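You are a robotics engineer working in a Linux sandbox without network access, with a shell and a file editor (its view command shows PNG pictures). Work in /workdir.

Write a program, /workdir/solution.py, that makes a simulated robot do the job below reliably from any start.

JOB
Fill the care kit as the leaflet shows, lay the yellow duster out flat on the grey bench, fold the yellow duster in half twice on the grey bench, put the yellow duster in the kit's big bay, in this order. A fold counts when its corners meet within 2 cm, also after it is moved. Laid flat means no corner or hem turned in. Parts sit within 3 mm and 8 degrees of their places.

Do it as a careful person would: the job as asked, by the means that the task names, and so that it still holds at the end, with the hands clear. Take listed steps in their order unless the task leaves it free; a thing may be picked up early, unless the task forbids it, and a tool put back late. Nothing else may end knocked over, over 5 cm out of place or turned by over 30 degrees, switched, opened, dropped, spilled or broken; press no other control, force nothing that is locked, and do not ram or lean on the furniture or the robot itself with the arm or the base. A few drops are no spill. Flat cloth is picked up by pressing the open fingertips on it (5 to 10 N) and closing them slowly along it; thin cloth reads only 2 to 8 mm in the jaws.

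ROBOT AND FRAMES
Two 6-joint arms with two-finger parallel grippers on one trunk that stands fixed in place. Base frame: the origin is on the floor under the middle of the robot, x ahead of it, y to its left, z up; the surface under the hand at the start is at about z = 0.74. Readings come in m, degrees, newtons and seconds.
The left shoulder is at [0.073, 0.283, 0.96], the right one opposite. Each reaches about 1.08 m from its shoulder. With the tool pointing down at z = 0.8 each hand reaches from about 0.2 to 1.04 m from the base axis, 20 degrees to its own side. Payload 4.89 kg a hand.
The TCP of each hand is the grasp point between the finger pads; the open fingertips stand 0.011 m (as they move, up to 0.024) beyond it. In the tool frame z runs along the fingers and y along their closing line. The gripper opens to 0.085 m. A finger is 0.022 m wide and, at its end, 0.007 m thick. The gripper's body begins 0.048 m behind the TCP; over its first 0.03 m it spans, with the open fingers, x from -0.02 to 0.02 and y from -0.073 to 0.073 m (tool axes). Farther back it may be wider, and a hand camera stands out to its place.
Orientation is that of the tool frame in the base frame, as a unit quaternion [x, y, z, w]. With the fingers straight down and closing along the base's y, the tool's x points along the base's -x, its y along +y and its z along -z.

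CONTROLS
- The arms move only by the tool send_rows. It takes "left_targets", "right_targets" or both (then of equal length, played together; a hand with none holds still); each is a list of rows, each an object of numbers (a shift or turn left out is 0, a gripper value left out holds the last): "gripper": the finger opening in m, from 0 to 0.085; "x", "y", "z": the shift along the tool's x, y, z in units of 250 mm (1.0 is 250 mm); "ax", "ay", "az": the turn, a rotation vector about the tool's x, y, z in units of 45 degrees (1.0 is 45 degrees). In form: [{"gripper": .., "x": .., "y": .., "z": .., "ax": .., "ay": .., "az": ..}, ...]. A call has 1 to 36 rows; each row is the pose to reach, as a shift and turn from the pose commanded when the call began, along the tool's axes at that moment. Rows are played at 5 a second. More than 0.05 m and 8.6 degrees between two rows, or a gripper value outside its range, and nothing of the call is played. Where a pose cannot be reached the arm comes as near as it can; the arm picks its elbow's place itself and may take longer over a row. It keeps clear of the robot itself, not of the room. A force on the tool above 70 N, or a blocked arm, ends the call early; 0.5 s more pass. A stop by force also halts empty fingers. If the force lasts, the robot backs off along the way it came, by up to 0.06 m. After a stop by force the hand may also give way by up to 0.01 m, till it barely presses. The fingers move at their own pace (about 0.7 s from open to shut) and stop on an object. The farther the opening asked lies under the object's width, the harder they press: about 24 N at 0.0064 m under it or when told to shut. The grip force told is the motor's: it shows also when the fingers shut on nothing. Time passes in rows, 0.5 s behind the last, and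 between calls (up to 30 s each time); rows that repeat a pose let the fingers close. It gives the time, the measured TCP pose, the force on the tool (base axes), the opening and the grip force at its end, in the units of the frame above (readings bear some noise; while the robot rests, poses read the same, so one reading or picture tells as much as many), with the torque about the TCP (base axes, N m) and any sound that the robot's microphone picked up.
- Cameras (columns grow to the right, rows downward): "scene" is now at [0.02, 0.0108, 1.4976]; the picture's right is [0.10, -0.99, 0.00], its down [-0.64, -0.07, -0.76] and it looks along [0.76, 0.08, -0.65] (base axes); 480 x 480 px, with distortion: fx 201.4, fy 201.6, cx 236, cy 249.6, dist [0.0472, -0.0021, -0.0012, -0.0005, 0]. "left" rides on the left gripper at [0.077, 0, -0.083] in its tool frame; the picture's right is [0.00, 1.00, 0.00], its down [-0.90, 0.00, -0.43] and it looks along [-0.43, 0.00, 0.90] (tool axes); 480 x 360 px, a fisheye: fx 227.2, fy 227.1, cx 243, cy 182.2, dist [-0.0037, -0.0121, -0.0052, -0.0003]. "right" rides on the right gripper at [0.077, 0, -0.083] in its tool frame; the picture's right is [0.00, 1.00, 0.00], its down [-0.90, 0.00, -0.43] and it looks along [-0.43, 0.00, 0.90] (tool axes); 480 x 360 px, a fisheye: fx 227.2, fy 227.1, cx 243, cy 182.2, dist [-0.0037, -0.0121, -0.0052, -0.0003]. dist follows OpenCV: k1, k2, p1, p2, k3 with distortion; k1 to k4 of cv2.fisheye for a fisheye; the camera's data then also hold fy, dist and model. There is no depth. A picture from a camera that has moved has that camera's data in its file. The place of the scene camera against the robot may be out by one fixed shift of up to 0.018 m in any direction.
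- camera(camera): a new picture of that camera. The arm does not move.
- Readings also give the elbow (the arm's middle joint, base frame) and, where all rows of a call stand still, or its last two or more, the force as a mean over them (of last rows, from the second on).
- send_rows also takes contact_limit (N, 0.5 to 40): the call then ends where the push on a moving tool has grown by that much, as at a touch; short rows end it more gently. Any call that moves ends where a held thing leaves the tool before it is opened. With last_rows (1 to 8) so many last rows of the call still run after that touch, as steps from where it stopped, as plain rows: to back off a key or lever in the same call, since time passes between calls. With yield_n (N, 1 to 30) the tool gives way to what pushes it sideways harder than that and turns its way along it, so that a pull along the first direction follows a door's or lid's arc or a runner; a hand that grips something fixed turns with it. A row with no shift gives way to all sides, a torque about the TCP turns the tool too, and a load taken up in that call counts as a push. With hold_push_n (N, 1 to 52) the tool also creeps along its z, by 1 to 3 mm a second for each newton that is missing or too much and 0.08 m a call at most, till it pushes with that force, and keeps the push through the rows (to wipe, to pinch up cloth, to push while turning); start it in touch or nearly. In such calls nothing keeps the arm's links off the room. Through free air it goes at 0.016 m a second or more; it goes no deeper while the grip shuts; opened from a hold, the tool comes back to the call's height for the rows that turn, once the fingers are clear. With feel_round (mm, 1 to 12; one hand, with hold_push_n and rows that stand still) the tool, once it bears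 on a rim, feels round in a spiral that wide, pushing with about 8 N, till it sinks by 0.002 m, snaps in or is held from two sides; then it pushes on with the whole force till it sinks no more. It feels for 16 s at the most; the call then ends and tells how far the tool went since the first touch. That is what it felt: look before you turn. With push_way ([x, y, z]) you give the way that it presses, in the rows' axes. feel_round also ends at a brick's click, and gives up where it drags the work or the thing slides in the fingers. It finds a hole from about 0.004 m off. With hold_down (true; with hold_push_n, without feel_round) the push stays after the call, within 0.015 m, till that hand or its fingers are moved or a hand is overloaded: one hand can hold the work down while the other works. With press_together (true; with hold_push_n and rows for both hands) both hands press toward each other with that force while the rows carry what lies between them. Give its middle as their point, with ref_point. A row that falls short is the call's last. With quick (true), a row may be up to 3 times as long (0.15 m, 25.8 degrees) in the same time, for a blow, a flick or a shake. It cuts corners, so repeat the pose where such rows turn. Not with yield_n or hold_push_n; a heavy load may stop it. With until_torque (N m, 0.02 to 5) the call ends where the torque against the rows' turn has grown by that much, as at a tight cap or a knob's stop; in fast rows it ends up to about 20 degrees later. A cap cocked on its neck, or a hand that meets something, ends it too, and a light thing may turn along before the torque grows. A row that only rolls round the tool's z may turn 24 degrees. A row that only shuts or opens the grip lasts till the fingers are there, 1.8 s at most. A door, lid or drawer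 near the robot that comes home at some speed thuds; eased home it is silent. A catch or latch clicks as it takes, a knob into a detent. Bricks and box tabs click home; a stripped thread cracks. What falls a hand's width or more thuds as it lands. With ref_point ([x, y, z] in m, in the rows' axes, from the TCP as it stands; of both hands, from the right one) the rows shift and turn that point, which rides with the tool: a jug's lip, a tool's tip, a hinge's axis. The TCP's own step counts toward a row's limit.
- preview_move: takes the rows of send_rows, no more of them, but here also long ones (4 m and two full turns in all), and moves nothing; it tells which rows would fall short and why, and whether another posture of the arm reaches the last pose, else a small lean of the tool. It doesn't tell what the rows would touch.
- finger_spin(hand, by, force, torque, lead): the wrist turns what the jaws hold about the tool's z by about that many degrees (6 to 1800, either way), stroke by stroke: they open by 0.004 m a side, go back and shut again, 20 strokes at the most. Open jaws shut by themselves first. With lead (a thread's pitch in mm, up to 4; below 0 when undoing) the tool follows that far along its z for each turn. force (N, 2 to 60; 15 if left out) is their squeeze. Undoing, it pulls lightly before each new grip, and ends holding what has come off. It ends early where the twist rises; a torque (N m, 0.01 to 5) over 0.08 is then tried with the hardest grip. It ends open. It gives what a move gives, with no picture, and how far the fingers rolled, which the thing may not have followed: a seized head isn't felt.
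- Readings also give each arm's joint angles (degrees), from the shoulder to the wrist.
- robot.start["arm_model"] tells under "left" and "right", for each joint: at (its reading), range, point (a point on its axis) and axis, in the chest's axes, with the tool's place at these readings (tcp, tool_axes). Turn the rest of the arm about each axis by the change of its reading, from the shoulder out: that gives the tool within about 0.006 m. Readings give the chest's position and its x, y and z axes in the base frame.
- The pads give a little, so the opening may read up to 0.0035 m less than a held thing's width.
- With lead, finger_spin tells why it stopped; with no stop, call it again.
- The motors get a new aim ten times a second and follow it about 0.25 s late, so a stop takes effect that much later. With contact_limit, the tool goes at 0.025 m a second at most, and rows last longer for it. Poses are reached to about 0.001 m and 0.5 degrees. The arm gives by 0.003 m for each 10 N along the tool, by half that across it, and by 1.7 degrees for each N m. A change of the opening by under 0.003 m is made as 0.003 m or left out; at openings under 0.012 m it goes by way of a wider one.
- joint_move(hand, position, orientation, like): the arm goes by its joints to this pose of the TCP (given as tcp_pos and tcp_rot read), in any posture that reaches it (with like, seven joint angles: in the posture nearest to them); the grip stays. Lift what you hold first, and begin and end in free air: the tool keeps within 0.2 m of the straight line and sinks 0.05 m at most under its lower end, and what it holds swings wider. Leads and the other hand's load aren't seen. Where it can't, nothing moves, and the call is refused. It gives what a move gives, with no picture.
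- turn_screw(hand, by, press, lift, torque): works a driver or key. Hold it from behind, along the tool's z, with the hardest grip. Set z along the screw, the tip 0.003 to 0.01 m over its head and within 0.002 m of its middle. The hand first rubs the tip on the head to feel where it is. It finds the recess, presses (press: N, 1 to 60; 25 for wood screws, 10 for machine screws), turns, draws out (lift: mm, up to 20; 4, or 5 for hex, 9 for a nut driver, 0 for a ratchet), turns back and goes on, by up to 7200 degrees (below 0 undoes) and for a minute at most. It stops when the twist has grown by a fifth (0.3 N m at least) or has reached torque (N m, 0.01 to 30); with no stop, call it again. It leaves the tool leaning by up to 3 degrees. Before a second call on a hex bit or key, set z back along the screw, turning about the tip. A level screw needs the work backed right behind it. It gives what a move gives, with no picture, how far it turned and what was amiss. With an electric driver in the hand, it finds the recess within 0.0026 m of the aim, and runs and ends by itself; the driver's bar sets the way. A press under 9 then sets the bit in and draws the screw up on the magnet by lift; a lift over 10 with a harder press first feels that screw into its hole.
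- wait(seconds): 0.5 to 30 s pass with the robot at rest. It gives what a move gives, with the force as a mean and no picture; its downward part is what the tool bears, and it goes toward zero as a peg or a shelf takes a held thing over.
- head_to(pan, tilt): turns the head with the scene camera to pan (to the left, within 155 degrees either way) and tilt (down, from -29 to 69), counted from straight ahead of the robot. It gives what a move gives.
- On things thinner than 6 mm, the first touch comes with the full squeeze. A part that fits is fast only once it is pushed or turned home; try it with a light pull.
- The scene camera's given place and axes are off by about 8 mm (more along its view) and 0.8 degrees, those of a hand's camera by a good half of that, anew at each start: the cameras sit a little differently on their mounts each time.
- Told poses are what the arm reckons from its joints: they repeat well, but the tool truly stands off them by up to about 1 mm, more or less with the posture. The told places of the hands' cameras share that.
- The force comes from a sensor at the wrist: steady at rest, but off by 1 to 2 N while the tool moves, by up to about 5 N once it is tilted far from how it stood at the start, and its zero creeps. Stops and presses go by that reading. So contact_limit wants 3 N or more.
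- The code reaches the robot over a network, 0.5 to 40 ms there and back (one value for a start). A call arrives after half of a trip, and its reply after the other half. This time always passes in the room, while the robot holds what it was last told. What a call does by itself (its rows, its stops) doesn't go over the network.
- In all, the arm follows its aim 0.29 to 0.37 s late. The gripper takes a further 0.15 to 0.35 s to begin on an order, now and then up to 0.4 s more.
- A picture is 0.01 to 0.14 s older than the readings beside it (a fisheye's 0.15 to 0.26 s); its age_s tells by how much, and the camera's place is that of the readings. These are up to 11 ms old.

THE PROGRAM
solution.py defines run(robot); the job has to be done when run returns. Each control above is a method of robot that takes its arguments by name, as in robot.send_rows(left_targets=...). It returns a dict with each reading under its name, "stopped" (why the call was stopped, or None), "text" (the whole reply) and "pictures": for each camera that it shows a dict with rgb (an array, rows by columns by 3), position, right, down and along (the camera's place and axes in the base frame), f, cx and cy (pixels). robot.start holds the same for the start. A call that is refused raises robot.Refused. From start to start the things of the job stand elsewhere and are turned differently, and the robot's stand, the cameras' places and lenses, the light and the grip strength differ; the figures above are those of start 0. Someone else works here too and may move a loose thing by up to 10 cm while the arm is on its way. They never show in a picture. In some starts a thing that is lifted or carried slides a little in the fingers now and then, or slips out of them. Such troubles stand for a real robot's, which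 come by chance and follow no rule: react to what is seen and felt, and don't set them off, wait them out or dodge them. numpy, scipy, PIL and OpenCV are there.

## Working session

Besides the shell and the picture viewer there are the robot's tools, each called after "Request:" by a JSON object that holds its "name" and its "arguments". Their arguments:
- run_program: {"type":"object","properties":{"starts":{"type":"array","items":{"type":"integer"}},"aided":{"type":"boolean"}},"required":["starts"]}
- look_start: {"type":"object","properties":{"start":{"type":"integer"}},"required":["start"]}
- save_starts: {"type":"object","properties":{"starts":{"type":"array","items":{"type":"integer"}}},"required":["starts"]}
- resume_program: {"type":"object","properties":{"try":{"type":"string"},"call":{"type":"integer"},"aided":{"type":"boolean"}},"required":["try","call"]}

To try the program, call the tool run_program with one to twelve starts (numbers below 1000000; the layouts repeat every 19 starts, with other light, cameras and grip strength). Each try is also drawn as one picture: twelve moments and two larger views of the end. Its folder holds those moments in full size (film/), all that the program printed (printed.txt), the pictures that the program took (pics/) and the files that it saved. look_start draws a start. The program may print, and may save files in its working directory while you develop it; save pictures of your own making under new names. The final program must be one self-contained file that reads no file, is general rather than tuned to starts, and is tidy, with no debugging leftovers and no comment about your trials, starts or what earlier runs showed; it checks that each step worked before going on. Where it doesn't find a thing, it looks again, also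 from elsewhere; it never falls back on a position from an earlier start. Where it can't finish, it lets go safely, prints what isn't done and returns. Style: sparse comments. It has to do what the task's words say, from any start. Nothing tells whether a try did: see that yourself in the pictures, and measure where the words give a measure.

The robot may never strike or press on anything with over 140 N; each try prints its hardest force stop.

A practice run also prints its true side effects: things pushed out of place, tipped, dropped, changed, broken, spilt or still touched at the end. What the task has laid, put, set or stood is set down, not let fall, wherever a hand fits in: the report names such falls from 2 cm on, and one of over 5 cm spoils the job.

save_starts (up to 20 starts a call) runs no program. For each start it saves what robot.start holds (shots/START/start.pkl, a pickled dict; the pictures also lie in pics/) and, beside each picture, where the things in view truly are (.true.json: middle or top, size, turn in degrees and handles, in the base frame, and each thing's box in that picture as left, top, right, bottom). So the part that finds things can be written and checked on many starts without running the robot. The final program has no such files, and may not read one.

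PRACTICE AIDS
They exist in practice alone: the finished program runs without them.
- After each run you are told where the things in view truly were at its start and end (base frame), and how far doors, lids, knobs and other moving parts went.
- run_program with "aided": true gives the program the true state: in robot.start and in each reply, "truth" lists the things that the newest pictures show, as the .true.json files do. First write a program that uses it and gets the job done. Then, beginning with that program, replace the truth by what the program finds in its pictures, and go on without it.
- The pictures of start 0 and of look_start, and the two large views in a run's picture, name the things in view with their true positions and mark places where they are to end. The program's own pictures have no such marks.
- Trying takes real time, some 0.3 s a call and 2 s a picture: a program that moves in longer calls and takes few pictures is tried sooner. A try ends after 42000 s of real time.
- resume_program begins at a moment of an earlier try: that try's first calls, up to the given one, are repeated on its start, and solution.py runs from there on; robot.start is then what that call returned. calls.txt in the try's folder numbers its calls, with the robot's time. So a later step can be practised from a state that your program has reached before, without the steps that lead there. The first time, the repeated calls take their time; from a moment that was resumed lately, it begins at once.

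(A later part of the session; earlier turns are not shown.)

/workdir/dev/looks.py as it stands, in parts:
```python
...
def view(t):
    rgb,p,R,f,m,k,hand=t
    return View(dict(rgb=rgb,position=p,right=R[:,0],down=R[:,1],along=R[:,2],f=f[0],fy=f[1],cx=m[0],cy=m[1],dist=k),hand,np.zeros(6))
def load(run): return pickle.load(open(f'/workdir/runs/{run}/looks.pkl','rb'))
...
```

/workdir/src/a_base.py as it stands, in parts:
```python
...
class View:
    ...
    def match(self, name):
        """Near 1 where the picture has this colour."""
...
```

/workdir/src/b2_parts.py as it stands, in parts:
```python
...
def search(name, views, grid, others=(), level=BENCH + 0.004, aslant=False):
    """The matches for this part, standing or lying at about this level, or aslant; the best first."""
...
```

View /workdir/dev/a.png

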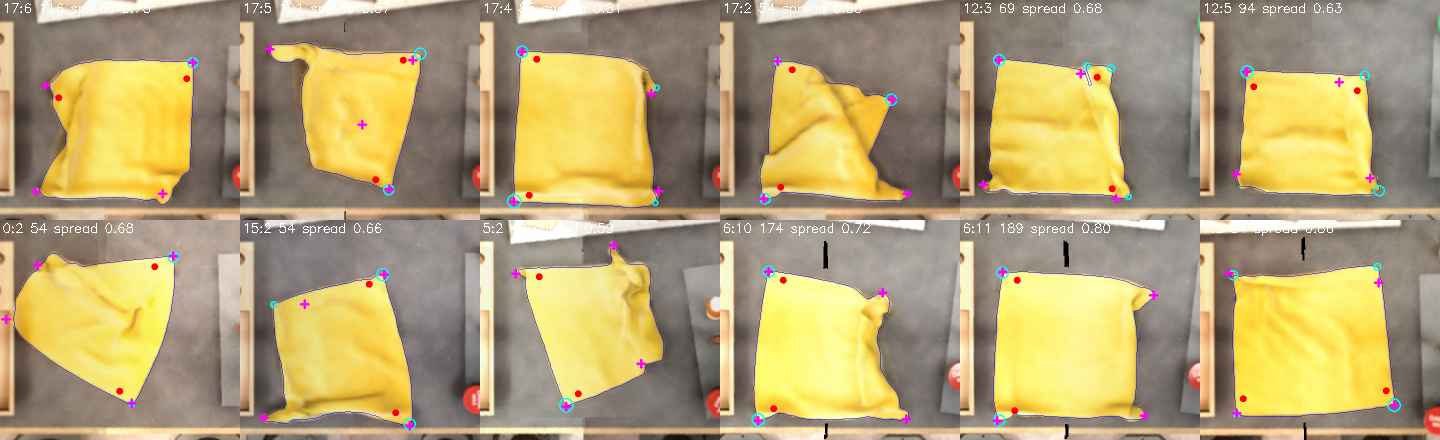

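Request:
{"name": "run_program", "arguments": {"starts": [3,12,16,17,19,25,26,34,35,36,37,41], "aided": true}}

```text
start 3: the program ran to its end; ended at 381 s after 141 calls; force stops 0; side effects: none; picture: runs/036_start3/film.png
truly, at the start (base frame, m): green wax tin middle [0.834, -0.33, 0.766], turned -40.0 degrees; red wax tin middle [0.572, -0.193, 0.766], turned -76.0 degrees; oil bottle middle [0.775, -0.183, 0.79], turned -177.0 degrees; cream filler stick middle [0.596, -0.336, 0.783], turned -87.0 degrees; orange filler stick middle [0.613, -0.281, 0.783], turned -87.0 degrees; brown filler stick middle [0.695, -0.207, 0.783], turned -87.0 degrees; black filler stick middle [0.688, -0.269, 0.783], turned -87.0 degrees; round wax brush middle [0.564, -0.253, 0.788], turned -86.0 degrees; yellow duster middle [0.713, 0.032, 0.763], its own corners [[0.772, 0.046, 0.741], [0.784, -0.042, 0.744], [0.682, 0.081, 0.781], [0.681, 0.134, 0.744]], 19% lying open; grey bench top [0.845, 0.06, 0.74], turned -90.0 degrees; kit's big bay top [0.644, 0.385, 0.746], turned -90.0 degrees; care kit tray middle [0.705, 0.385, 0.751], turned -90.0 degrees; polish parts board middle [0.698, -0.268, 0.744], turned -87.0 degrees
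truly, at the end (base frame, m): green wax tin middle [0.834, -0.33, 0.766], turned -40.0 degrees; red wax tin middle [0.551, -0.208, 0.766], turned -61.0 degrees; oil bottle middle [0.775, -0.183, 0.79], turned -177.0 degrees; orange filler stick middle [0.613, -0.281, 0.783], turned -87.0 degrees; brown filler stick middle [0.695, -0.207, 0.783], turned -87.0 degrees; black filler stick middle [0.688, -0.269, 0.783], turned -87.0 degrees; round wax brush middle [0.564, -0.254, 0.788], turned -86.0 degrees; yellow duster middle [0.71, 0.09, 0.744], its own corners [[0.564, 0.25, 0.741], [0.557, -0.052, 0.753], [0.823, -0.072, 0.741], [0.867, 0.21, 0.785]], 90% lying open; grey bench top [0.845, 0.06, 0.74], turned -90.0 degrees; kit's big bay top [0.644, 0.385, 0.746], turned -90.0 degrees; care kit tray middle [0.705, 0.385, 0.751], turned -90.0 degrees; care kit leaflet middle [1.055, 0.171, 0.873], turned -93.0 degrees; polish parts board middle [0.698, -0.268, 0.744], turned -87.0 degrees

start 12: the program ran to its end; ended at 377 s after 141 calls; force stops 0; side effects: none; picture: runs/036_start12/film.png
truly, at the start (base frame, m): green wax tin middle [0.908, -0.16, 0.766], turned 33.0 degrees; red wax tin middle [0.697, -0.173, 0.766], turned 14.0 degrees; oil bottle middle [0.554, -0.174, 0.757], turned -93.0 degrees; cream filler stick middle [0.66, -0.286, 0.783], turned -92.0 degrees; orange filler stick middle [0.682, -0.233, 0.783], turned -92.0 degrees; brown filler stick middle [0.77, -0.166, 0.783], turned -92.0 degrees; black filler stick middle [0.758, -0.228, 0.783], turned -92.0 degrees; round wax brush middle [0.82, -0.233, 0.788], turned -114.0 degrees; yellow duster middle [0.669, 0.15, 0.76], its own corners [[0.712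, 0.197, 0.741], [0.767, 0.139, 0.741], [0.623, 0.169, 0.782], [0.61, 0.225, 0.741]], 20% lying open; grey bench top [0.895, 0.11, 0.74], turned -90.0 degrees; kit's big bay top [0.694, 0.435, 0.746], turned -90.0 degrees; polish parts board middle [0.768, -0.228, 0.744], turned -92.0 degrees; care kit tray middle [0.755, 0.435, 0.751], turned -90.0 degrees
truly, at the end (base frame, m): green wax tin middle [0.908, -0.16, 0.766], turned 33.0 degrees; red wax tin middle [0.697, -0.173, 0.766], turned 14.0 degrees; oil bottle middle [0.554, -0.174, 0.757], turned -93.0 degrees; cream filler stick middle [0.66, -0.286, 0.783], turned -92.0 degrees; orange filler stick middle [0.682, -0.233, 0.783], turned -92.0 degrees; brown filler stick middle [0.77, -0.166, 0.783], turned -92.0 degrees; black filler stick middle [0.758, -0.228, 0.783], turned -92.0 degrees; round wax brush middle [0.82, -0.233, 0.788], turned -114.0 degrees; yellow duster middle [0.723, 0.133, 0.741], its own corners [[0.884, -0.017, 0.744], [0.875, 0.297, 0.741], [0.563, 0.287, 0.741], [0.572, -0.03, 0.741]], 100% lying open; grey bench top [0.895, 0.11, 0.74], turned -90.0 degrees; kit's big bay top [0.694, 0.435, 0.746], turned -90.0 degrees; care kit tray middle [0.755, 0.435, 0.751], turned -90.0 degrees; polish parts board middle [0.768, -0.228, 0.744], turned -92.0 degrees

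start 16: the program ran to its end; ended at 390 s after 141 calls; force stops 0; side effects: none; picture: runs/036_start16/film.png
truly, at the start (base frame, m): green wax tin middle [0.596, -0.483, 0.766], turned -116.0 degrees; red wax tin middle [0.458, -0.332, 0.766], turned 123.0 degrees; oil bottle middle [0.714, -0.4, 0.79], turned 72.0 degrees; cream filler stick middle [0.484, -0.467, 0.783], turned -94.0 degrees; orange filler stick middle [0.508, -0.415, 0.783], turned -94.0 degrees; brown filler stick middle [0.598, -0.351, 0.783], turned -94.0 degrees; black filler stick middle [0.583, -0.412, 0.783], turned -94.0 degrees; round wax brush middle [0.789, -0.343, 0.753], turned -94.0 degrees; yellow duster middle [0.611, -0.104, 0.762], its own corners [[0.687, -0.066, 0.741], [0.695, -0.168, 0.749], [0.573, -0.056, 0.77], [0.602, -0.027, 0.741]], 19% lying open; grey bench top [0.745, -0.09, 0.74], turned -90.0 degrees; kit's big bay top [0.544, 0.235, 0.746], turned -90.0 degrees; polish parts board middle [0.593, -0.413, 0.744], turned -94.0 degrees; care kit tray middle [0.605, 0.235, 0.751], turned -90.0 degrees; care kit leaflet middle [0.926, -0.045, 0.873], turned -87.0 degrees
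truly, at the end (base frame, m): green wax tin middle [0.596, -0.483, 0.766], turned -116.0 degrees; red wax tin middle [0.458, -0.332, 0.766], turned 123.0 degrees; oil bottle middle [0.714, -0.4, 0.79], turned 72.0 degrees; cream filler stick middle [0.484, -0.467, 0.783], turned -94.0 degrees; orange filler stick middle [0.508, -0.415, 0.783], turned -94.0 degrees; brown filler stick middle [0.598, -0.351, 0.783], turned -94.0 degrees; black filler stick middle [0.583, -0.412, 0.783], turned -94.0 degrees; round wax brush middle [0.789, -0.343, 0.753], turned -94.0 degrees; yellow duster middle [0.577, -0.071, 0.742], its own corners [[0.684, -0.223, 0.741], [0.74, 0.081, 0.741], [0.425, 0.087, 0.741], [0.424, -0.22, 0.753]], 94% lying open; grey bench top [0.745, -0.09, 0.74], turned -90.0 degrees; kit's big bay top [0.544, 0.235, 0.746], turned -90.0 degrees; care kit tray middle [0.605, 0.235, 0.751], turned -90.0 degrees; polish parts board middle [0.593, -0.413, 0.744], turned -94.0 degrees; care kit leaflet middle [0.926, -0.045, 0.873], turned -87.0 degrees

start 17: the program ran to its end; ended at 432 s after 162 calls; force stops 0; side effects: duster is still touched; picture: runs/036_start17/film.png
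truly, at the start (base frame, m): green wax tin middle [0.797, -0.485, 0.766], turned 16.0 degrees; red wax tin middle [0.58, -0.349, 0.766], turned -93.0 degrees; oil bottle middle [0.785, -0.404, 0.79], turned 163.0 degrees; cream filler stick middle [0.57, -0.473, 0.783], turned -93.0 degrees; orange filler stick middle [0.592, -0.42, 0.783], turned -93.0 degrees; brown filler stick middle [0.68, -0.354, 0.783], turned -93.0 degrees; black filler stick middle [0.668, -0.416, 0.783], turned -93.0 degrees; round wax brush middle [0.76, -0.347, 0.788], turned 74.0 degrees; yellow duster middle [0.687, -0.069, 0.76], its own corners [[0.755, -0.033, 0.754], [0.763, -0.142, 0.741], [0.654, -0.023, 0.784], [0.698, 0.043, 0.741]], 21% lying open; grey bench top [0.845, -0.09, 0.74], turned -90.0 degrees; kit's big bay top [0.644, 0.235, 0.746], turned -90.0 degrees; polish parts board middle [0.678, -0.416, 0.744], turned -93.0 degrees; care kit tray middle [0.705, 0.235, 0.751], turned -90.0 degrees
truly, at the end (base frame, m): green wax tin middle [0.798, -0.485, 0.766], turned 16.0 degrees; red wax tin middle [0.581, -0.349, 0.766], turned -93.0 degrees; oil bottle middle [0.786, -0.405, 0.79], turned 163.0 degrees; cream filler stick middle [0.57, -0.473, 0.783], turned -93.0 degrees; orange filler stick middle [0.592, -0.42, 0.783], turned -93.0 degrees; brown filler stick middle [0.68, -0.354, 0.783], turned -93.0 degrees; black filler stick middle [0.668, -0.415, 0.783], turned -93.0 degrees; round wax brush middle [0.887, -0.353, 0.753], turned 83.0 degrees; yellow duster middle [0.702, -0.075, 0.75], its own corners [[0.845, -0.231, 0.764], [0.797, 0.081, 0.751], [0.536, 0.072, 0.741], [0.562, -0.244, 0.741]], 91% lying open; grey bench top [0.845, -0.09, 0.74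], turned -90.0 degrees; kit's big bay top [0.644, 0.235, 0.746], turned -90.0 degrees; care kit tray middle [0.705, 0.235, 0.751], turned -90.0 degrees; care kit leaflet middle [1.0, -0.134, 0.873], turned -82.0 degrees; polish parts board middle [0.678, -0.416, 0.744], turned -93.0 degrees

start 19: the program ran to its end; ended at 424 s after 140 calls; force stops 0; side effects: none; picture: runs/036_start19/film.png
truly, at the start (base frame, m): green wax tin middle [0.777, -0.27, 0.766], turned -60.0 degrees; red wax tin middle [0.543, -0.267, 0.763], turned 161.0 degrees; oil bottle middle [0.93, -0.247, 0.757], turned -87.0 degrees; cream filler stick middle [0.602, -0.271, 0.783], turned -89.0 degrees; orange filler stick middle [0.621, -0.216, 0.783], turned -89.0 degrees; brown filler stick middle [0.704, -0.144, 0.783], turned -89.0 degrees; black filler stick middle [0.696, -0.206, 0.783], turned -89.0 degrees; round wax brush middle [0.75, -0.182, 0.788], turned -178.0 degrees; yellow duster middle [0.71, 0.117, 0.761], its own corners [[0.76, 0.178, 0.741], [0.799, 0.079, 0.741], [0.659, 0.146, 0.762], [0.68, 0.21, 0.741]], 20% lying open; grey bench top [0.845, 0.11, 0.74], turned -90.0 degrees; kit's big bay top [0.644, 0.435, 0.746], turned -90.0 degrees; polish parts board middle [0.706, -0.206, 0.744], turned -89.0 degrees; care kit tray middle [0.705, 0.435, 0.751], turned -90.0 degrees
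truly, at the end (base frame, m): green wax tin middle [0.777, -0.27, 0.766], turned -60.0 degrees; red wax tin middle [0.543, -0.267, 0.763], turned 161.0 degrees; oil bottle middle [0.93, -0.247, 0.757], turned -87.0 degrees; cream filler stick middle [0.602, -0.271, 0.783], turned -89.0 degrees; orange filler stick middle [0.621, -0.216, 0.783], turned -89.0 degrees; brown filler stick middle [0.704, -0.144, 0.783], turned -89.0 degrees; black filler stick middle [0.696, -0.206, 0.783], turned -89.0 degrees; round wax brush middle [0.75, -0.182, 0.788], turned -178.0 degrees; yellow duster middle [0.672, 0.14, 0.742], its own corners [[0.825, 0.298, 0.741], [0.817, -0.002, 0.753], [0.517, -0.017, 0.741], [0.513, 0.292, 0.741]], 97% lying open; grey bench top [0.845, 0.11, 0.74], turned -90.0 degrees; kit's big bay top [0.644, 0.435, 0.746], turned -90.0 degrees; care kit tray middle [0.705, 0.435, 0.751], turned -90.0 degrees; polish parts board middle [0.706, -0.206, 0.744], turned -89.0 degrees

start 25: the program ran to its end; ended at 380 s after 136 calls; force stops 0; side effects: none; picture: runs/036_start25/film.png
truly, at the start (base frame, m): green wax tin middle [0.892, -0.367, 0.763], turned -48.0 degrees; red wax tin middle [0.668, -0.29, 0.766], turned -83.0 degrees; oil bottle middle [0.802, -0.335, 0.79], turned -70.0 degrees; cream filler stick middle [0.617, -0.42, 0.783], turned -97.0 degrees; orange filler stick middle [0.643, -0.369, 0.783], turned -97.0 degrees; brown filler stick middle [0.736, -0.309, 0.783], turned -97.0 degrees; black filler stick middle [0.719, -0.37, 0.783], turned -97.0 degrees; round wax brush middle [0.81, -0.434, 0.788], turned -83.0 degrees; yellow duster middle [0.729, -0.073, 0.761], its own corners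 [[0.77, -0.007, 0.741], [0.832, -0.083, 0.743], [0.684, -0.052, 0.79], [0.663, 0.025, 0.741]], 21% lying open; grey bench top [0.895, -0.04, 0.74], turned -90.0 degrees; kit's big bay top [0.694, 0.285, 0.746], turned -90.0 degrees; polish parts board middle [0.728, -0.371, 0.744], turned -97.0 degrees; care kit tray middle [0.755, 0.285, 0.751], turned -90.0 degrees
truly, at the end (base frame, m): green wax tin middle [0.892, -0.367, 0.763], turned -48.0 degrees; red wax tin middle [0.668, -0.29, 0.766], turned -83.0 degrees; oil bottle middle [0.802, -0.335, 0.79], turned -70.0 degrees; cream filler stick middle [0.617, -0.42, 0.783], turned -97.0 degrees; orange filler stick middle [0.643, -0.369, 0.783], turned -97.0 degrees; brown filler stick middle [0.736, -0.309, 0.783], turned -97.0 degrees; black filler stick middle [0.719, -0.37, 0.783], turned -97.0 degrees; round wax brush middle [0.81, -0.434, 0.788], turned -83.0 degrees; yellow duster middle [0.731, -0.018, 0.741], its own corners [[0.887, -0.179, 0.741], [0.887, 0.136, 0.745], [0.578, 0.14, 0.741], [0.574, -0.174, 0.741]], 100% lying open; grey bench top [0.895, -0.04, 0.74], turned -90.0 degrees; kit's big bay top [0.694, 0.285, 0.746], turned -90.0 degrees; care kit tray middle [0.755, 0.285, 0.751], turned -90.0 degrees; care kit leaflet middle [1.071, -0.018, 0.873], turned -96.0 degrees; polish parts board middle [0.729, -0.371, 0.744], turned -97.0 degrees

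start 26: the program ran to its end; ended at 376 s after 134 calls; force stops 0; side effects: none; picture: runs/036_start26/film.png
truly, at the start (base frame, m): green wax tin middle [0.569, -0.404, 0.766], turned 20.0 degrees; red wax tin middle [0.388, -0.284, 0.766], turned -99.0 degrees; oil bottle middle [0.499, -0.431, 0.79], turned 47.0 degrees; cream filler stick middle [0.414, -0.422, 0.783], turned -88.0 degrees; orange filler stick middle [0.432, -0.368, 0.783], turned -88.0 degrees; brown filler stick middle [0.515, -0.295, 0.783], turned -88.0 degrees; black filler stick middle [0.507, -0.357, 0.783], turned -88.0 degrees; round wax brush middle [0.703, -0.298, 0.78], turned 75.0 degrees; yellow duster middle [0.47, -0.079, 0.758], its own corners [[0.526, -0.046, 0.741], [0.581, -0.102, 0.741], [0.399, -0.061, 0.741], [0.449, 0.02, 0.741]], 23% lying open; grey bench top [0.695, -0.04, 0.74], turned -90.0 degrees; kit's big bay top [0.494, 0.285, 0.746], turned -90.0 degrees; polish parts board middle [0.517, -0.357, 0.744], turned -88.0 degrees; care kit tray middle [0.555, 0.285, 0.751], turned -90.0 degrees; care kit leaflet middle [0.85, 0.002, 0.873], turned -88.0 degrees
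truly, at the end (base frame, m): green wax tin middle [0.569, -0.404, 0.766], turned 20.0 degrees; red wax tin middle [0.388, -0.284, 0.766], turned -99.0 degrees; oil bottle middle [0.499, -0.431, 0.79], turned 47.0 degrees; cream filler stick middle [0.414, -0.422, 0.783], turned -88.0 degrees; orange filler stick middle [0.432, -0.368, 0.783], turned -88.0 degrees; brown filler stick middle [0.515, -0.295, 0.783], turned -88.0 degrees; black filler stick middle [0.507, -0.357, 0.783], turned -88.0 degrees; round wax brush middle [0.703, -0.298, 0.78], turned 75.0 degrees; yellow duster middle [0.554, -0.043, 0.755], its own corners [[0.637, -0.103, 0.752], [0.58, 0.047, 0.756], [0.412, 0.062, 0.741], [0.538, 0.012, 0.764]], 29% lying open; grey bench top [0.695, -0.04, 0.74], turned -90.0 degrees; kit's big bay top [0.494, 0.285, 0.746], turned -90.0 degrees; care kit leaflet middle [0.85, 0.002, 0.873], turned -88.0 degrees; polish parts board middle [0.517, -0.357, 0.744], turned -88.0 degrees; care kit tray middle [0.555, 0.285, 0.751], turned -90.0 degrees

start 34: the program ran to its end; ended at 358 s after 135 calls; force stops 0; side effects: none; picture: runs/036_start34/film.png
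truly, at the start (base frame, m): green wax tin middle [0.665, -0.286, 0.766], turned 21.0 degrees; red wax tin middle [0.477, -0.132, 0.766], turned -179.0 degrees; oil bottle middle [0.82, -0.216, 0.757], turned 90.0 degrees; cream filler stick middle [0.5, -0.277, 0.783], turned -90.0 degrees; orange filler stick middle [0.52, -0.223, 0.783], turned -90.0 degrees; brown filler stick middle [0.605, -0.153, 0.783], turned -90.0 degrees; black filler stick middle [0.595, -0.215, 0.783], turned -90.0 degrees; round wax brush middle [0.745, -0.151, 0.788], turned -141.0 degrees; yellow duster middle [0.579, 0.161, 0.761], its own corners [[0.636, 0.185, 0.741], [0.66, 0.102, 0.741], [0.574, 0.181, 0.803], [0.603, 0.251, 0.741]], 20% lying open; grey bench top [0.745, 0.11, 0.74], turned -90.0 degrees; kit's big bay top [0.544, 0.435, 0.746], turned -90.0 degrees; care kit tray middle [0.605, 0.435, 0.751], turned -90.0 degrees; polish parts board middle [0.605, -0.215, 0.744], turned -90.0 degrees
truly, at the end (base frame, m): green wax tin middle [0.665, -0.286, 0.766], turned 21.0 degrees; red wax tin middle [0.477, -0.132, 0.766], turned -179.0 degrees; oil bottle middle [0.82, -0.216, 0.757], turned 90.0 degrees; cream filler stick middle [0.5, -0.277, 0.783], turned -90.0 degrees; orange filler stick middle [0.52, -0.223, 0.783], turned -90.0 degrees; brown filler stick middle [0.605, -0.153, 0.783], turned -90.0 degrees; black filler stick middle [0.595, -0.215, 0.783], turned -90.0 degrees; round wax brush middle [0.745, -0.151, 0.788], turned -141.0 degrees; yellow duster middle [0.519, 0.407, 0.756], its own corners [[0.447, 0.499, 0.764], [0.478, 0.498, 0.752], [0.417, 0.386, 0.771], [0.4, 0.39, 0.741]], 30% lying open; grey bench top [0.745, 0.11, 0.74],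 turned -90.0 degrees; kit's big bay top [0.544, 0.435, 0.746], turned -90.0 degrees; care kit tray middle [0.605, 0.435, 0.751], turned -90.0 degrees

start 35: the program ran to its end; ended at 377 s after 135 calls; force stops 0; side effects: none; picture: runs/036_start35/film.png
truly, at the start (base frame, m): green wax tin middle [0.596, -0.483, 0.766], turned -116.0 degrees; red wax tin middle [0.458, -0.332, 0.766], turned 123.0 degrees; oil bottle middle [0.714, -0.4, 0.79], turned 72.0 degrees; cream filler stick middle [0.484, -0.467, 0.783], turned -94.0 degrees; orange filler stick middle [0.508, -0.415, 0.783], turned -94.0 degrees; brown filler stick middle [0.598, -0.351, 0.783], turned -94.0 degrees; black filler stick middle [0.583, -0.412, 0.783], turned -94.0 degrees; round wax brush middle [0.789, -0.343, 0.753], turned -94.0 degrees; yellow duster middle [0.611, -0.104, 0.762], its own corners [[0.687, -0.066, 0.741], [0.695, -0.168, 0.749], [0.573, -0.056, 0.77], [0.602, -0.027, 0.741]], 19% lying open; grey bench top [0.745, -0.09, 0.74], turned -90.0 degrees; kit's big bay top [0.544, 0.235, 0.746], turned -90.0 degrees; polish parts board middle [0.593, -0.413, 0.744], turned -94.0 degrees; care kit tray middle [0.605, 0.235, 0.751], turned -90.0 degrees; care kit leaflet middle [0.926, -0.045, 0.873], turned -87.0 degrees
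truly, at the end (base frame, m): green wax tin middle [0.596, -0.483, 0.766], turned -116.0 degrees; red wax tin middle [0.458, -0.332, 0.766], turned 123.0 degrees; oil bottle middle [0.714, -0.4, 0.79], turned 72.0 degrees; cream filler stick middle [0.484, -0.467, 0.783], turned -94.0 degrees; orange filler stick middle [0.508, -0.415, 0.783], turned -94.0 degrees; brown filler stick middle [0.598, -0.351, 0.783], turned -94.0 degrees; black filler stick middle [0.583, -0.412, 0.783], turned -94.0 degrees; round wax brush middle [0.789, -0.343, 0.753], turned -94.0 degrees; yellow duster middle [0.546, -0.071, 0.749], its own corners [[0.707, -0.168, 0.755], [0.417, -0.168, 0.741], [0.448, 0.08, 0.741], [0.61, 0.059, 0.741]], 57% lying open; grey bench top [0.745, -0.09, 0.74], turned -90.0 degrees; kit's big bay top [0.544, 0.235, 0.746], turned -90.0 degrees; polish parts board middle [0.593, -0.413, 0.744], turned -94.0 degrees; care kit tray middle [0.605, 0.235, 0.751], turned -90.0 degrees

start 36: the program ran to its end; ended at 406 s after 141 calls; force stops 0; side effects: none; picture: runs/036_start36/film.png
truly, at the start (base frame, m): green wax tin middle [0.798, -0.484, 0.766], turned 16.0 degrees; red wax tin middle [0.581, -0.349, 0.766], turned -93.0 degrees; oil bottle middle [0.785, -0.404, 0.79], turned 163.0 degrees; cream filler stick middle [0.57, -0.473, 0.783], turned -93.0 degrees; orange filler stick middle [0.592, -0.42, 0.783], turned -93.0 degrees; brown filler stick middle [0.68, -0.354, 0.783], turned -93.0 degrees; black filler stick middle [0.668, -0.415, 0.783], turned -93.0 degrees; round wax brush middle [0.76, -0.346, 0.788], turned 74.0 degrees; yellow duster middle [0.687, -0.069, 0.76], its own corners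 [[0.755, -0.032, 0.754], [0.763, -0.142, 0.741], [0.655, -0.023, 0.784], [0.698, 0.043, 0.741]], 21% lying open; grey bench top [0.845, -0.09, 0.74], turned -90.0 degrees; kit's big bay top [0.644, 0.235, 0.746], turned -90.0 degrees; polish parts board middle [0.678, -0.416, 0.744], turned -93.0 degrees; care kit tray middle [0.705, 0.235, 0.751], turned -90.0 degrees; care kit leaflet middle [1.0, -0.133, 0.873], turned -82.0 degrees
truly, at the end (base frame, m): green wax tin middle [0.798, -0.484, 0.766], turned 16.0 degrees; red wax tin middle [0.581, -0.349, 0.766], turned -93.0 degrees; oil bottle middle [0.786, -0.404, 0.79], turned 163.0 degrees; cream filler stick middle [0.57, -0.473, 0.783], turned -93.0 degrees; orange filler stick middle [0.593, -0.42, 0.783], turned -93.0 degrees; brown filler stick middle [0.718, -0.376, 0.756], turned -121.0 degrees; black filler stick middle [0.668, -0.415, 0.783], turned -93.0 degrees; round wax brush middle [0.934, -0.383, 0.753], turned -153.0 degrees; yellow duster middle [0.682, -0.067, 0.741], its own corners [[0.525, -0.222, 0.741], [0.838, -0.226, 0.741], [0.841, 0.088, 0.742], [0.528, 0.087, 0.741]], 100% lying open; grey bench top [0.845, -0.09, 0.74], turned -90.0 degrees; kit's big bay top [0.644, 0.235, 0.746], turned -90.0 degrees; care kit tray middle [0.705, 0.235, 0.751], turned -90.0 degrees; care kit leaflet middle [1.0, -0.133, 0.873], turned -82.0 degrees; polish parts board middle [0.678, -0.416, 0.744], turned -93.0 degrees

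start 37: the program ran to its end; ended at 377 s after 141 calls; force stops 0; side effects: none; picture: runs/036_start37/film.png
truly, at the start (base frame, m): green wax tin middle [0.832, -0.272, 0.766], turned -69.0 degrees; red wax tin middle [0.556, -0.19, 0.765], turned -10.0 degrees; oil bottle middle [0.794, -0.188, 0.79], turned 20.0 degrees; cream filler stick middle [0.61, -0.274, 0.783], turned -89.0 degrees; orange filler stick middle [0.629, -0.22, 0.783], turned -89.0 degrees; brown filler stick middle [0.712, -0.148, 0.783], turned -89.0 degrees; black filler stick middle [0.703, -0.21, 0.783], turned -89.0 degrees; round wax brush middle [0.877, -0.176, 0.78], turned 78.0 degrees; yellow duster middle [0.685, 0.13, 0.759], its own corners [[0.742, 0.178, 0.741], [0.783, 0.082, 0.744], [0.675, 0.172, 0.785], [0.612, 0.211, 0.745]], 22% lying open; grey bench top [0.845, 0.11, 0.74], turned -90.0 degrees; kit's big bay top [0.644, 0.435, 0.746], turned -90.0 degrees; care kit tray middle [0.705, 0.435, 0.751], turned -90.0 degrees; polish parts board middle [0.713, -0.21, 0.744], turned -89.0 degrees
truly, at the end (base frame, m): green wax tin middle [0.832, -0.272, 0.766], turned -69.0 degrees; red wax tin middle [0.556, -0.19, 0.765], turned -10.0 degrees; oil bottle middle [0.794, -0.188, 0.79], turned 20.0 degrees; cream filler stick middle [0.61, -0.274, 0.783], turned -89.0 degrees; orange filler stick middle [0.629, -0.22, 0.783], turned -89.0 degrees; brown filler stick middle [0.712, -0.148, 0.783], turned -89.0 degrees; black filler stick middle [0.703, -0.21, 0.783], turned -89.0 degrees; round wax brush middle [0.877, -0.176, 0.78], turned 78.0 degrees; yellow duster middle [0.68, 0.134, 0.741], its own corners [[0.831, -0.02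, 0.741], [0.838, 0.29, 0.742], [0.525, 0.292, 0.741], [0.523, -0.023, 0.741]], 99% lying open; grey bench top [0.845, 0.11, 0.74], turned -90.0 degrees; kit's big bay top [0.644, 0.435, 0.746], turned -90.0 degrees; care kit tray middle [0.705, 0.435, 0.751], turned -90.0 degrees; polish parts board middle [0.713, -0.21, 0.744], turned -89.0 degrees; care kit leaflet middle [1.037, 0.095, 0.873], turned -86.0 degrees

start 41: the program ran to its end; ended at 418 s after 142 calls; force stops 0; side effects: none; picture: runs/036_start41/film.png
truly, at the start (base frame, m): green wax tin middle [0.834, -0.33, 0.766], turned -40.0 degrees; red wax tin middle [0.572, -0.193, 0.766], turned -76.0 degrees; oil bottle middle [0.775, -0.183, 0.79], turned -177.0 degrees; cream filler stick middle [0.596, -0.336, 0.783], turned -87.0 degrees; orange filler stick middle [0.613, -0.281, 0.783], turned -87.0 degrees; brown filler stick middle [0.695, -0.207, 0.783], turned -87.0 degrees; black filler stick middle [0.688, -0.269, 0.783], turned -87.0 degrees; round wax brush middle [0.564, -0.253, 0.788], turned -86.0 degrees; yellow duster middle [0.713, 0.032, 0.763], its own corners [[0.772, 0.046, 0.741], [0.784, -0.042, 0.744], [0.682, 0.081, 0.781], [0.681, 0.134, 0.744]], 19% lying open; grey bench top [0.845, 0.06, 0.74], turned -90.0 degrees; kit's big bay top [0.644, 0.385, 0.746], turned -90.0 degrees; polish parts board middle [0.698, -0.268, 0.744], turned -87.0 degrees; care kit tray middle [0.705, 0.385, 0.751], turned -90.0 degrees
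truly, at the end (base frame, m): green wax tin middle [0.834, -0.33, 0.766], turned -40.0 degrees; red wax tin middle [0.572, -0.193, 0.766], turned -76.0 degrees; oil bottle middle [0.775, -0.183, 0.79], turned -177.0 degrees; cream filler stick middle [0.596, -0.336, 0.783], turned -87.0 degrees; orange filler stick middle [0.613, -0.281, 0.783], turned -87.0 degrees; brown filler stick middle [0.695, -0.207, 0.783], turned -87.0 degrees; black filler stick middle [0.688, -0.269, 0.783], turned -87.0 degrees; round wax brush middle [0.564, -0.253, 0.788], turned -86.0 degrees; yellow duster middle [0.639, 0.062, 0.747], its own corners [[0.57, -0.068, 0.741], [0.768, -0.046, 0.741], [0.8, 0.184, 0.743], [0.524, 0.211, 0.746]], 67% lying open; grey bench top [0.845, 0.06, 0.74], turned -90.0 degrees; kit's big bay top [0.644, 0.385, 0.746], turned -90.0 degrees; care kit tray middle [0.705, 0.385, 0.751], turned -90.0 degrees; polish parts board middle [0.698, -0.268, 0.744], turned -87.0 degrees
```

```bash
cd /workdir/dev; cat > cs.py <<'E'
import sys,glob,re,os
# short cloth log
for d in sorted(glob.glob(f'/workdir/runs/{sys.argv[1]}_start*'),key=lambda d:int(d.split('start')[1])):
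    out=[]
    for l in open(d+'/log.txt'):
        if 'LOOK' in l:
            st=l.split('LOOK ')[1].split()[0]; out.append(re.search(r'open (\S+)',l)[1].lstrip('0')+('' if st=='spread' else '('+st+')')+('' if 'whole 1' in l else 'w'))
        elif 'DRAG' in l: out.append('A' if 'away True' in l else 'T')
        elif 'UNFURL' in l: out.append('U')
        elif l.startswith('duster:'): out.append('<'+l[8:].strip()[:34]+'>')
        elif 'FAILED' in l or 'DONE' in l or re.match(r'\S*(Error|Trouble|Lost|Refused)',l): out.append('!'+l.strip()[-50:])
    print(d.split('start')[1],' '.join(out))
E
python3 cs.py 036; python3 looks.py 036 8 0.4 3 12 16 19 25 36 37
```

```text
3 .19 A .43 T .46 A .98w A .86w T .96w A .93w A .88w A !<run_path>.Trouble: it does not come to lie flat
12 .2 A .68 T .81w A 1.0w T 1.0w A .97 T .92w A .95w T !<run_path>.Trouble: it does not come to lie flat
16 .19 A .56w T .89w A 1.0w T .85w A 1.0w A .99w T .9w A !<run_path>.Trouble: it does not come to lie flat
17 .21 A .47 A .99w T .84w A 1.0w A 1.0w A .9w T .96w A !<run_path>.Trouble: it does not come to lie flat
19 .2 A .48w A .35w A .38w U .28 A .48w A .6w A .84w T !<run_path>.Trouble: it does not come to lie flat
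25 .21 A <the fingers did not get hold of it> .24 A .47 T .75 A 1.0w T .97w A .92w T .97w A !<run_path>.Trouble: it does not come to lie flat
26 .23w A .33 A .43w A .43w A <the fingers did not get hold of it> .44w U .25 A .2 A .21 U !<run_path>.Trouble: it does not come to lie flat
34 .2 A .75w A .78 T 1.0w A .95w T 1.0 .51(fold) .27(fold_again) .3(stow)w ![135 358s 1294r] ALL DONE
35 .19 A .47w A .56w A <stopped in row 3 (right hand): the> .56w A .5w U .28 A .35w T .62 T !<run_path>.Trouble: it does not come to lie flat
36 .21 A .47 A .46 A .9 A .92w T .86w A .98w A .93w A !<run_path>.Trouble: it does not come to lie flat
37 .22 A .47w A .74 T .86 A .82w T .96w A 1.0w T 1.0w A !<run_path>.Trouble: it does not come to lie flat
41 .19 A .41w A <stopped in row 20 (left hand): the> .29 A .45w A .44w T .41 U .28 A .65 T !<run_path>.Trouble: it does not come to lie flat
```

View /workdir/dev/a.png

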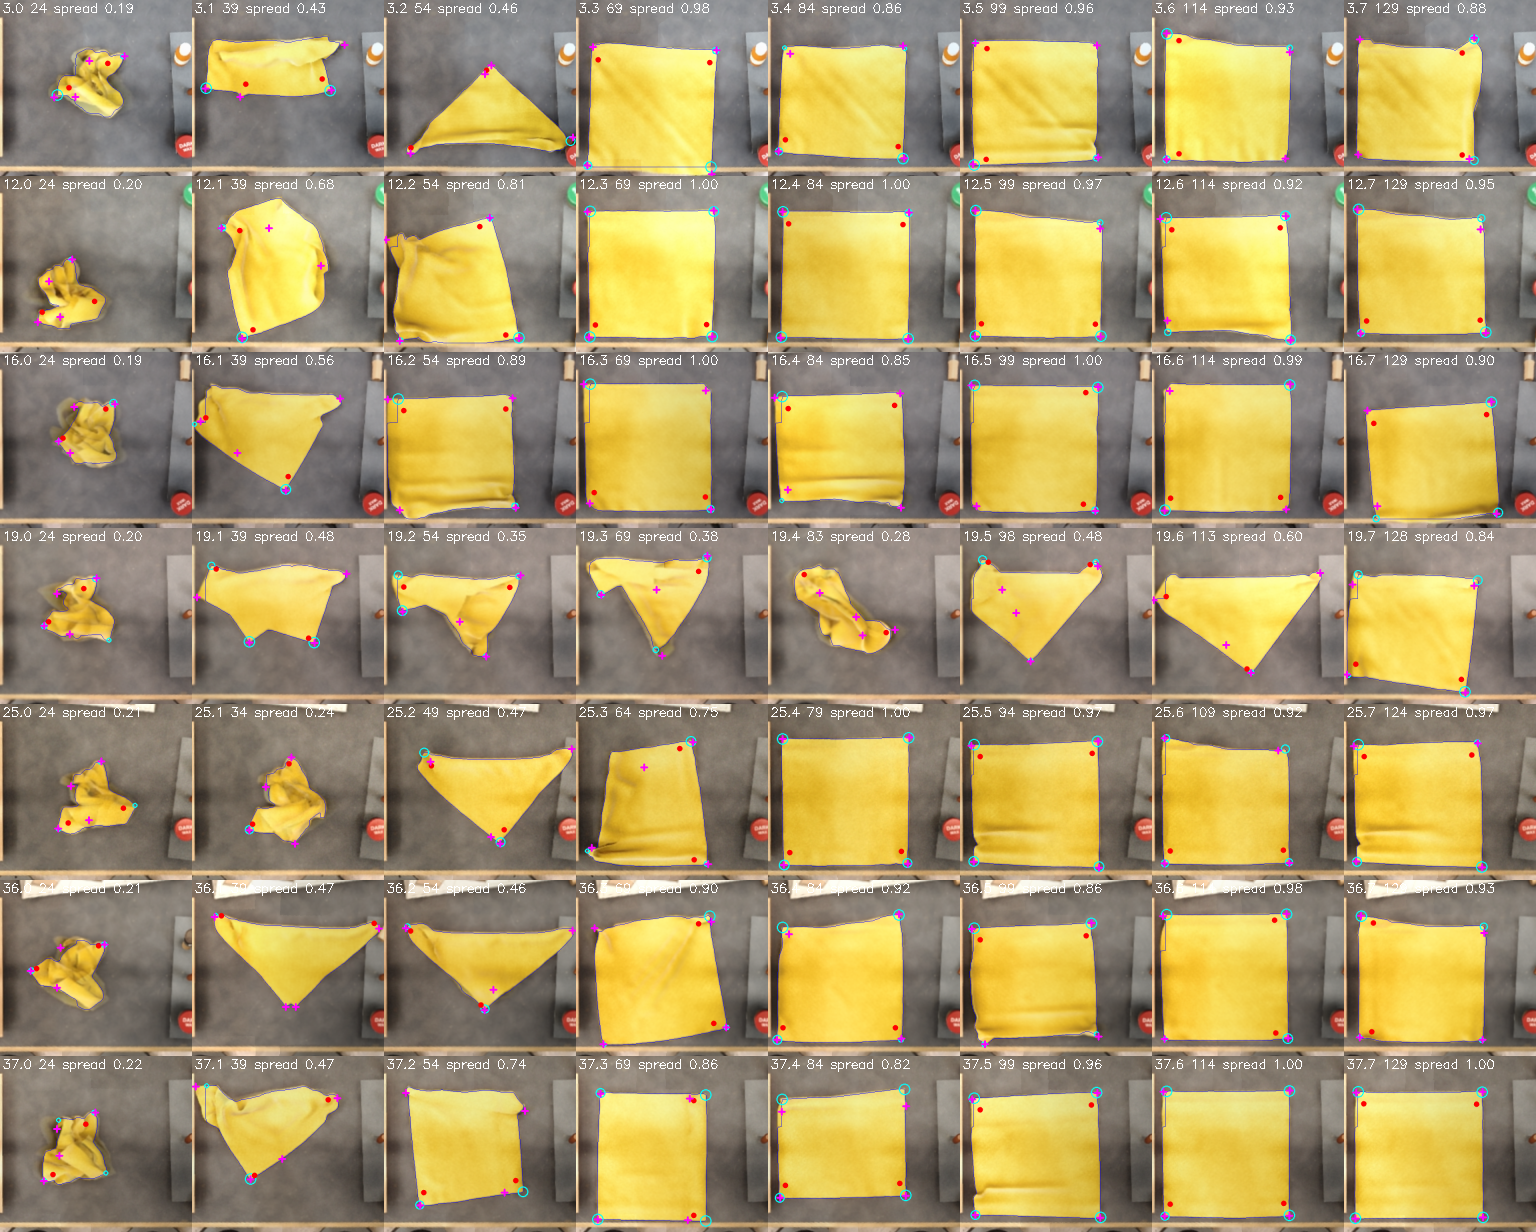

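```bash
cd /workdir/dev; python3 looks.py 036 8 0.4 26 35 41 17 34:0_7; python3 - <<'E'
from looks import *
R=load('036_start34'); v=view(R[-1]['views'][0]); im=cv2.imread('a.png'); p=cv2.resize(v.rgb[::-1,::-1,::-1],(640,480)); s=cv2.imread('../runs/036_start34/film.png')[600:1000,640:1280]
row=np.zeros((480,im.shape[1],3),np.uint8); row[:,:640]=p; row[:400,640:1280]=s; cv2.imwrite('a.png',np.vstack([im,row]))
E
f(){ sed 's/np.float64//g' | cut -c1-230; }; grep -B3 -A3 "^duster" ../runs/036_start35/log.txt | f; echo; grep -B3 -A2 "^duster" ../runs/036_start41/log.txt | f; echo; tail -13 ../runs/036_start34/log.txt | f; echo; grep -v "^ *File\|^    " ../runs/036_start17/log.txt | tail -8 | f
```

```text
[57 163s 603r]   pinch z [0.7665 0.7655] [0.0061, 0.0011] [[0.8, -1.2, 6.8], [0.0, -0.4, 6.7]]
   [58] send_rows: stopped in row 3 (right hand): the held thing left the tool; the commanded pose is now the measured one
[58 164s 608r]   SHORT stopped in row 3 (right hand): the held thing left the tool; the commanded pose is now the measured one [('left', array([0.7114, 0.068 , 0.7738]), array([0.7123, 0.0677, 0.7785]), 53, (0.0)), ('right', array
duster: stopped in row 3 (right hand): the held thing left the tool; the commanded pose is now the measured one
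[58 164s 608r]   LETGO [0.0025, 0.0]
[64 174s 626r] LOOK spread area 0.56 open 0.56 whole 0 sides [168.5, 158.4, 375.0, 327.8] flaw [20.2, 44.8] true [278.7, 132.5, 238.8, 308.3, 268.5, 107.8] top 0.775
[64 174s 626r] DRAG away True apart 0.288 [0, 0] ['yaw -268 lean 0', 'yaw -268 lean 0']

[42 109s 382r]   pinch z [0.7661 0.7666] [0.0085, 0.0023] [[0.6, 0.5, 6.5], [1.1, -0.0, 6.5]]
   [44] send_rows: stopped in row 20 (left hand): the held thing left the tool; the commanded pose is now the measured one
[44 115s 417r]   SHORT stopped in row 20 (left hand): the held thing left the tool; the commanded pose is now the measured one [('left', array([0.5657, 0.2072, 1.1324]), array([0.565 , 0.2079, 1.1347]), 99, (0.0)), ('right', array
duster: stopped in row 20 (left hand): the held thing left the tool; the commanded pose is now the measured one
[44 115s 417r]   LETGO [0.0, 0.0023]
[51 133s 498r]   release apart 0.668 [0.0445, 0.0023]

[94 252s 916r]   release apart 0.283 [0.0024, 0.0024]
[95 257s 937r]   pinch z [0.7634 0.7633] [0.044, 0.0449] [[0.8, -3.4, 5.7], [1.3, 3.0, 4.6]]
[99 261s 943r] LOOK spread area 1.01 open 1.0 whole 1 sides [318.8, 307.0, 317.9, 315.1] flaw [5.3, 5.9] true [303.3, 312.1, 307.5, 316.0, 430.7, 445.3] top 0.751
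[102 273s 971r]   pinch z [0.7653 0.7657] [0.0024, 0.0024] [[-1.0, 0.5, 6.7], [-0.2, -0.4, 6.4]]
[105 283s 1021r]   release apart 0.283 [0.0024, 0.0024]
[111 292s 1036r] LOOK fold area 0.51 open 0.51 whole 1 sides [160.8, 313.2, 158.6, 317.2] flaw [7.0, 10.2] true [316.0, 5.7, 311.0, 9.1, 312.1, 315.0] top 0.756
[114 303s 1074r]   pinch z [0.7663 0.7675] [0.0053, 0.0077] [[1.8, -0.6, 8.4], [2.5, -0.8, 9.2]]
[116 309s 1117r]   release apart 0.127 [0.0041, 0.0041]
[122 318s 1141r] LOOK fold_again area 0.27 open 0.27 whole 1 sides [166.5, 158.9, 162.9, 158.4] flaw [5.7, 7.8] true [21.2, 6.7, 17.0, 9.5, 14.5, 23.1] top 0.759
[125 330s 1192r]   pinch z [0.7677 0.7666] [0.0121, 0.0041] [[2.0, -2.5, 6.4], [1.5, 2.3, 5.5]]
[128 342s 1268r]   release apart 0.135 [0.0109, 0.0036]
[135 358s 1294r] LOOK stow area 0.30 open 0.3 whole 0 sides [236.5, 213.0, 137.0, 167.8] flaw [27.8, 65.5] true [33.3, 128.9, 34.7, 120.9, 117.1, 133.7] top 0.782
[135 358s 1294r] ALL DONE

[150 394s 1235r] LOOK spread area 1.01 open 0.96 whole 0 sides [324.7, 292.0, 317.1, 324.1] flaw [7.0, 6.8] true [307.8, 317.0, 319.0, 284.1, 421.2, 446.2] top 0.757
[150 394s 1236r] DRAG away True apart 0.281 [0, 0] ['yaw 86 lean 0', 'yaw 86 lean 0']
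[153 409s 1271r]   pinch z [0.7655 0.7667] [0.0024, 0.0024] [[-0.2, 0.5, 6.5], [0.3, -0.6, 6.7]]
   [156] send_rows: stop stopped in row 1 (left hand): the force on the tool changed [[0.5658, 0.0727, 1.1304], [0.5655, -0.2149, 1.1308]]
[160 426s 1350r]   release apart 0.278 [0.0024, 0.0024]
[161 431s 1376r]   pinch z [0.7636 0.7639] [0.0448, 0.0448] [[-0.9, -4.3, 4.0], [-1.5, 3.7, 3.6]]
Traceback (most recent call last):
<run_path>.Trouble: it does not come to lie flat
```

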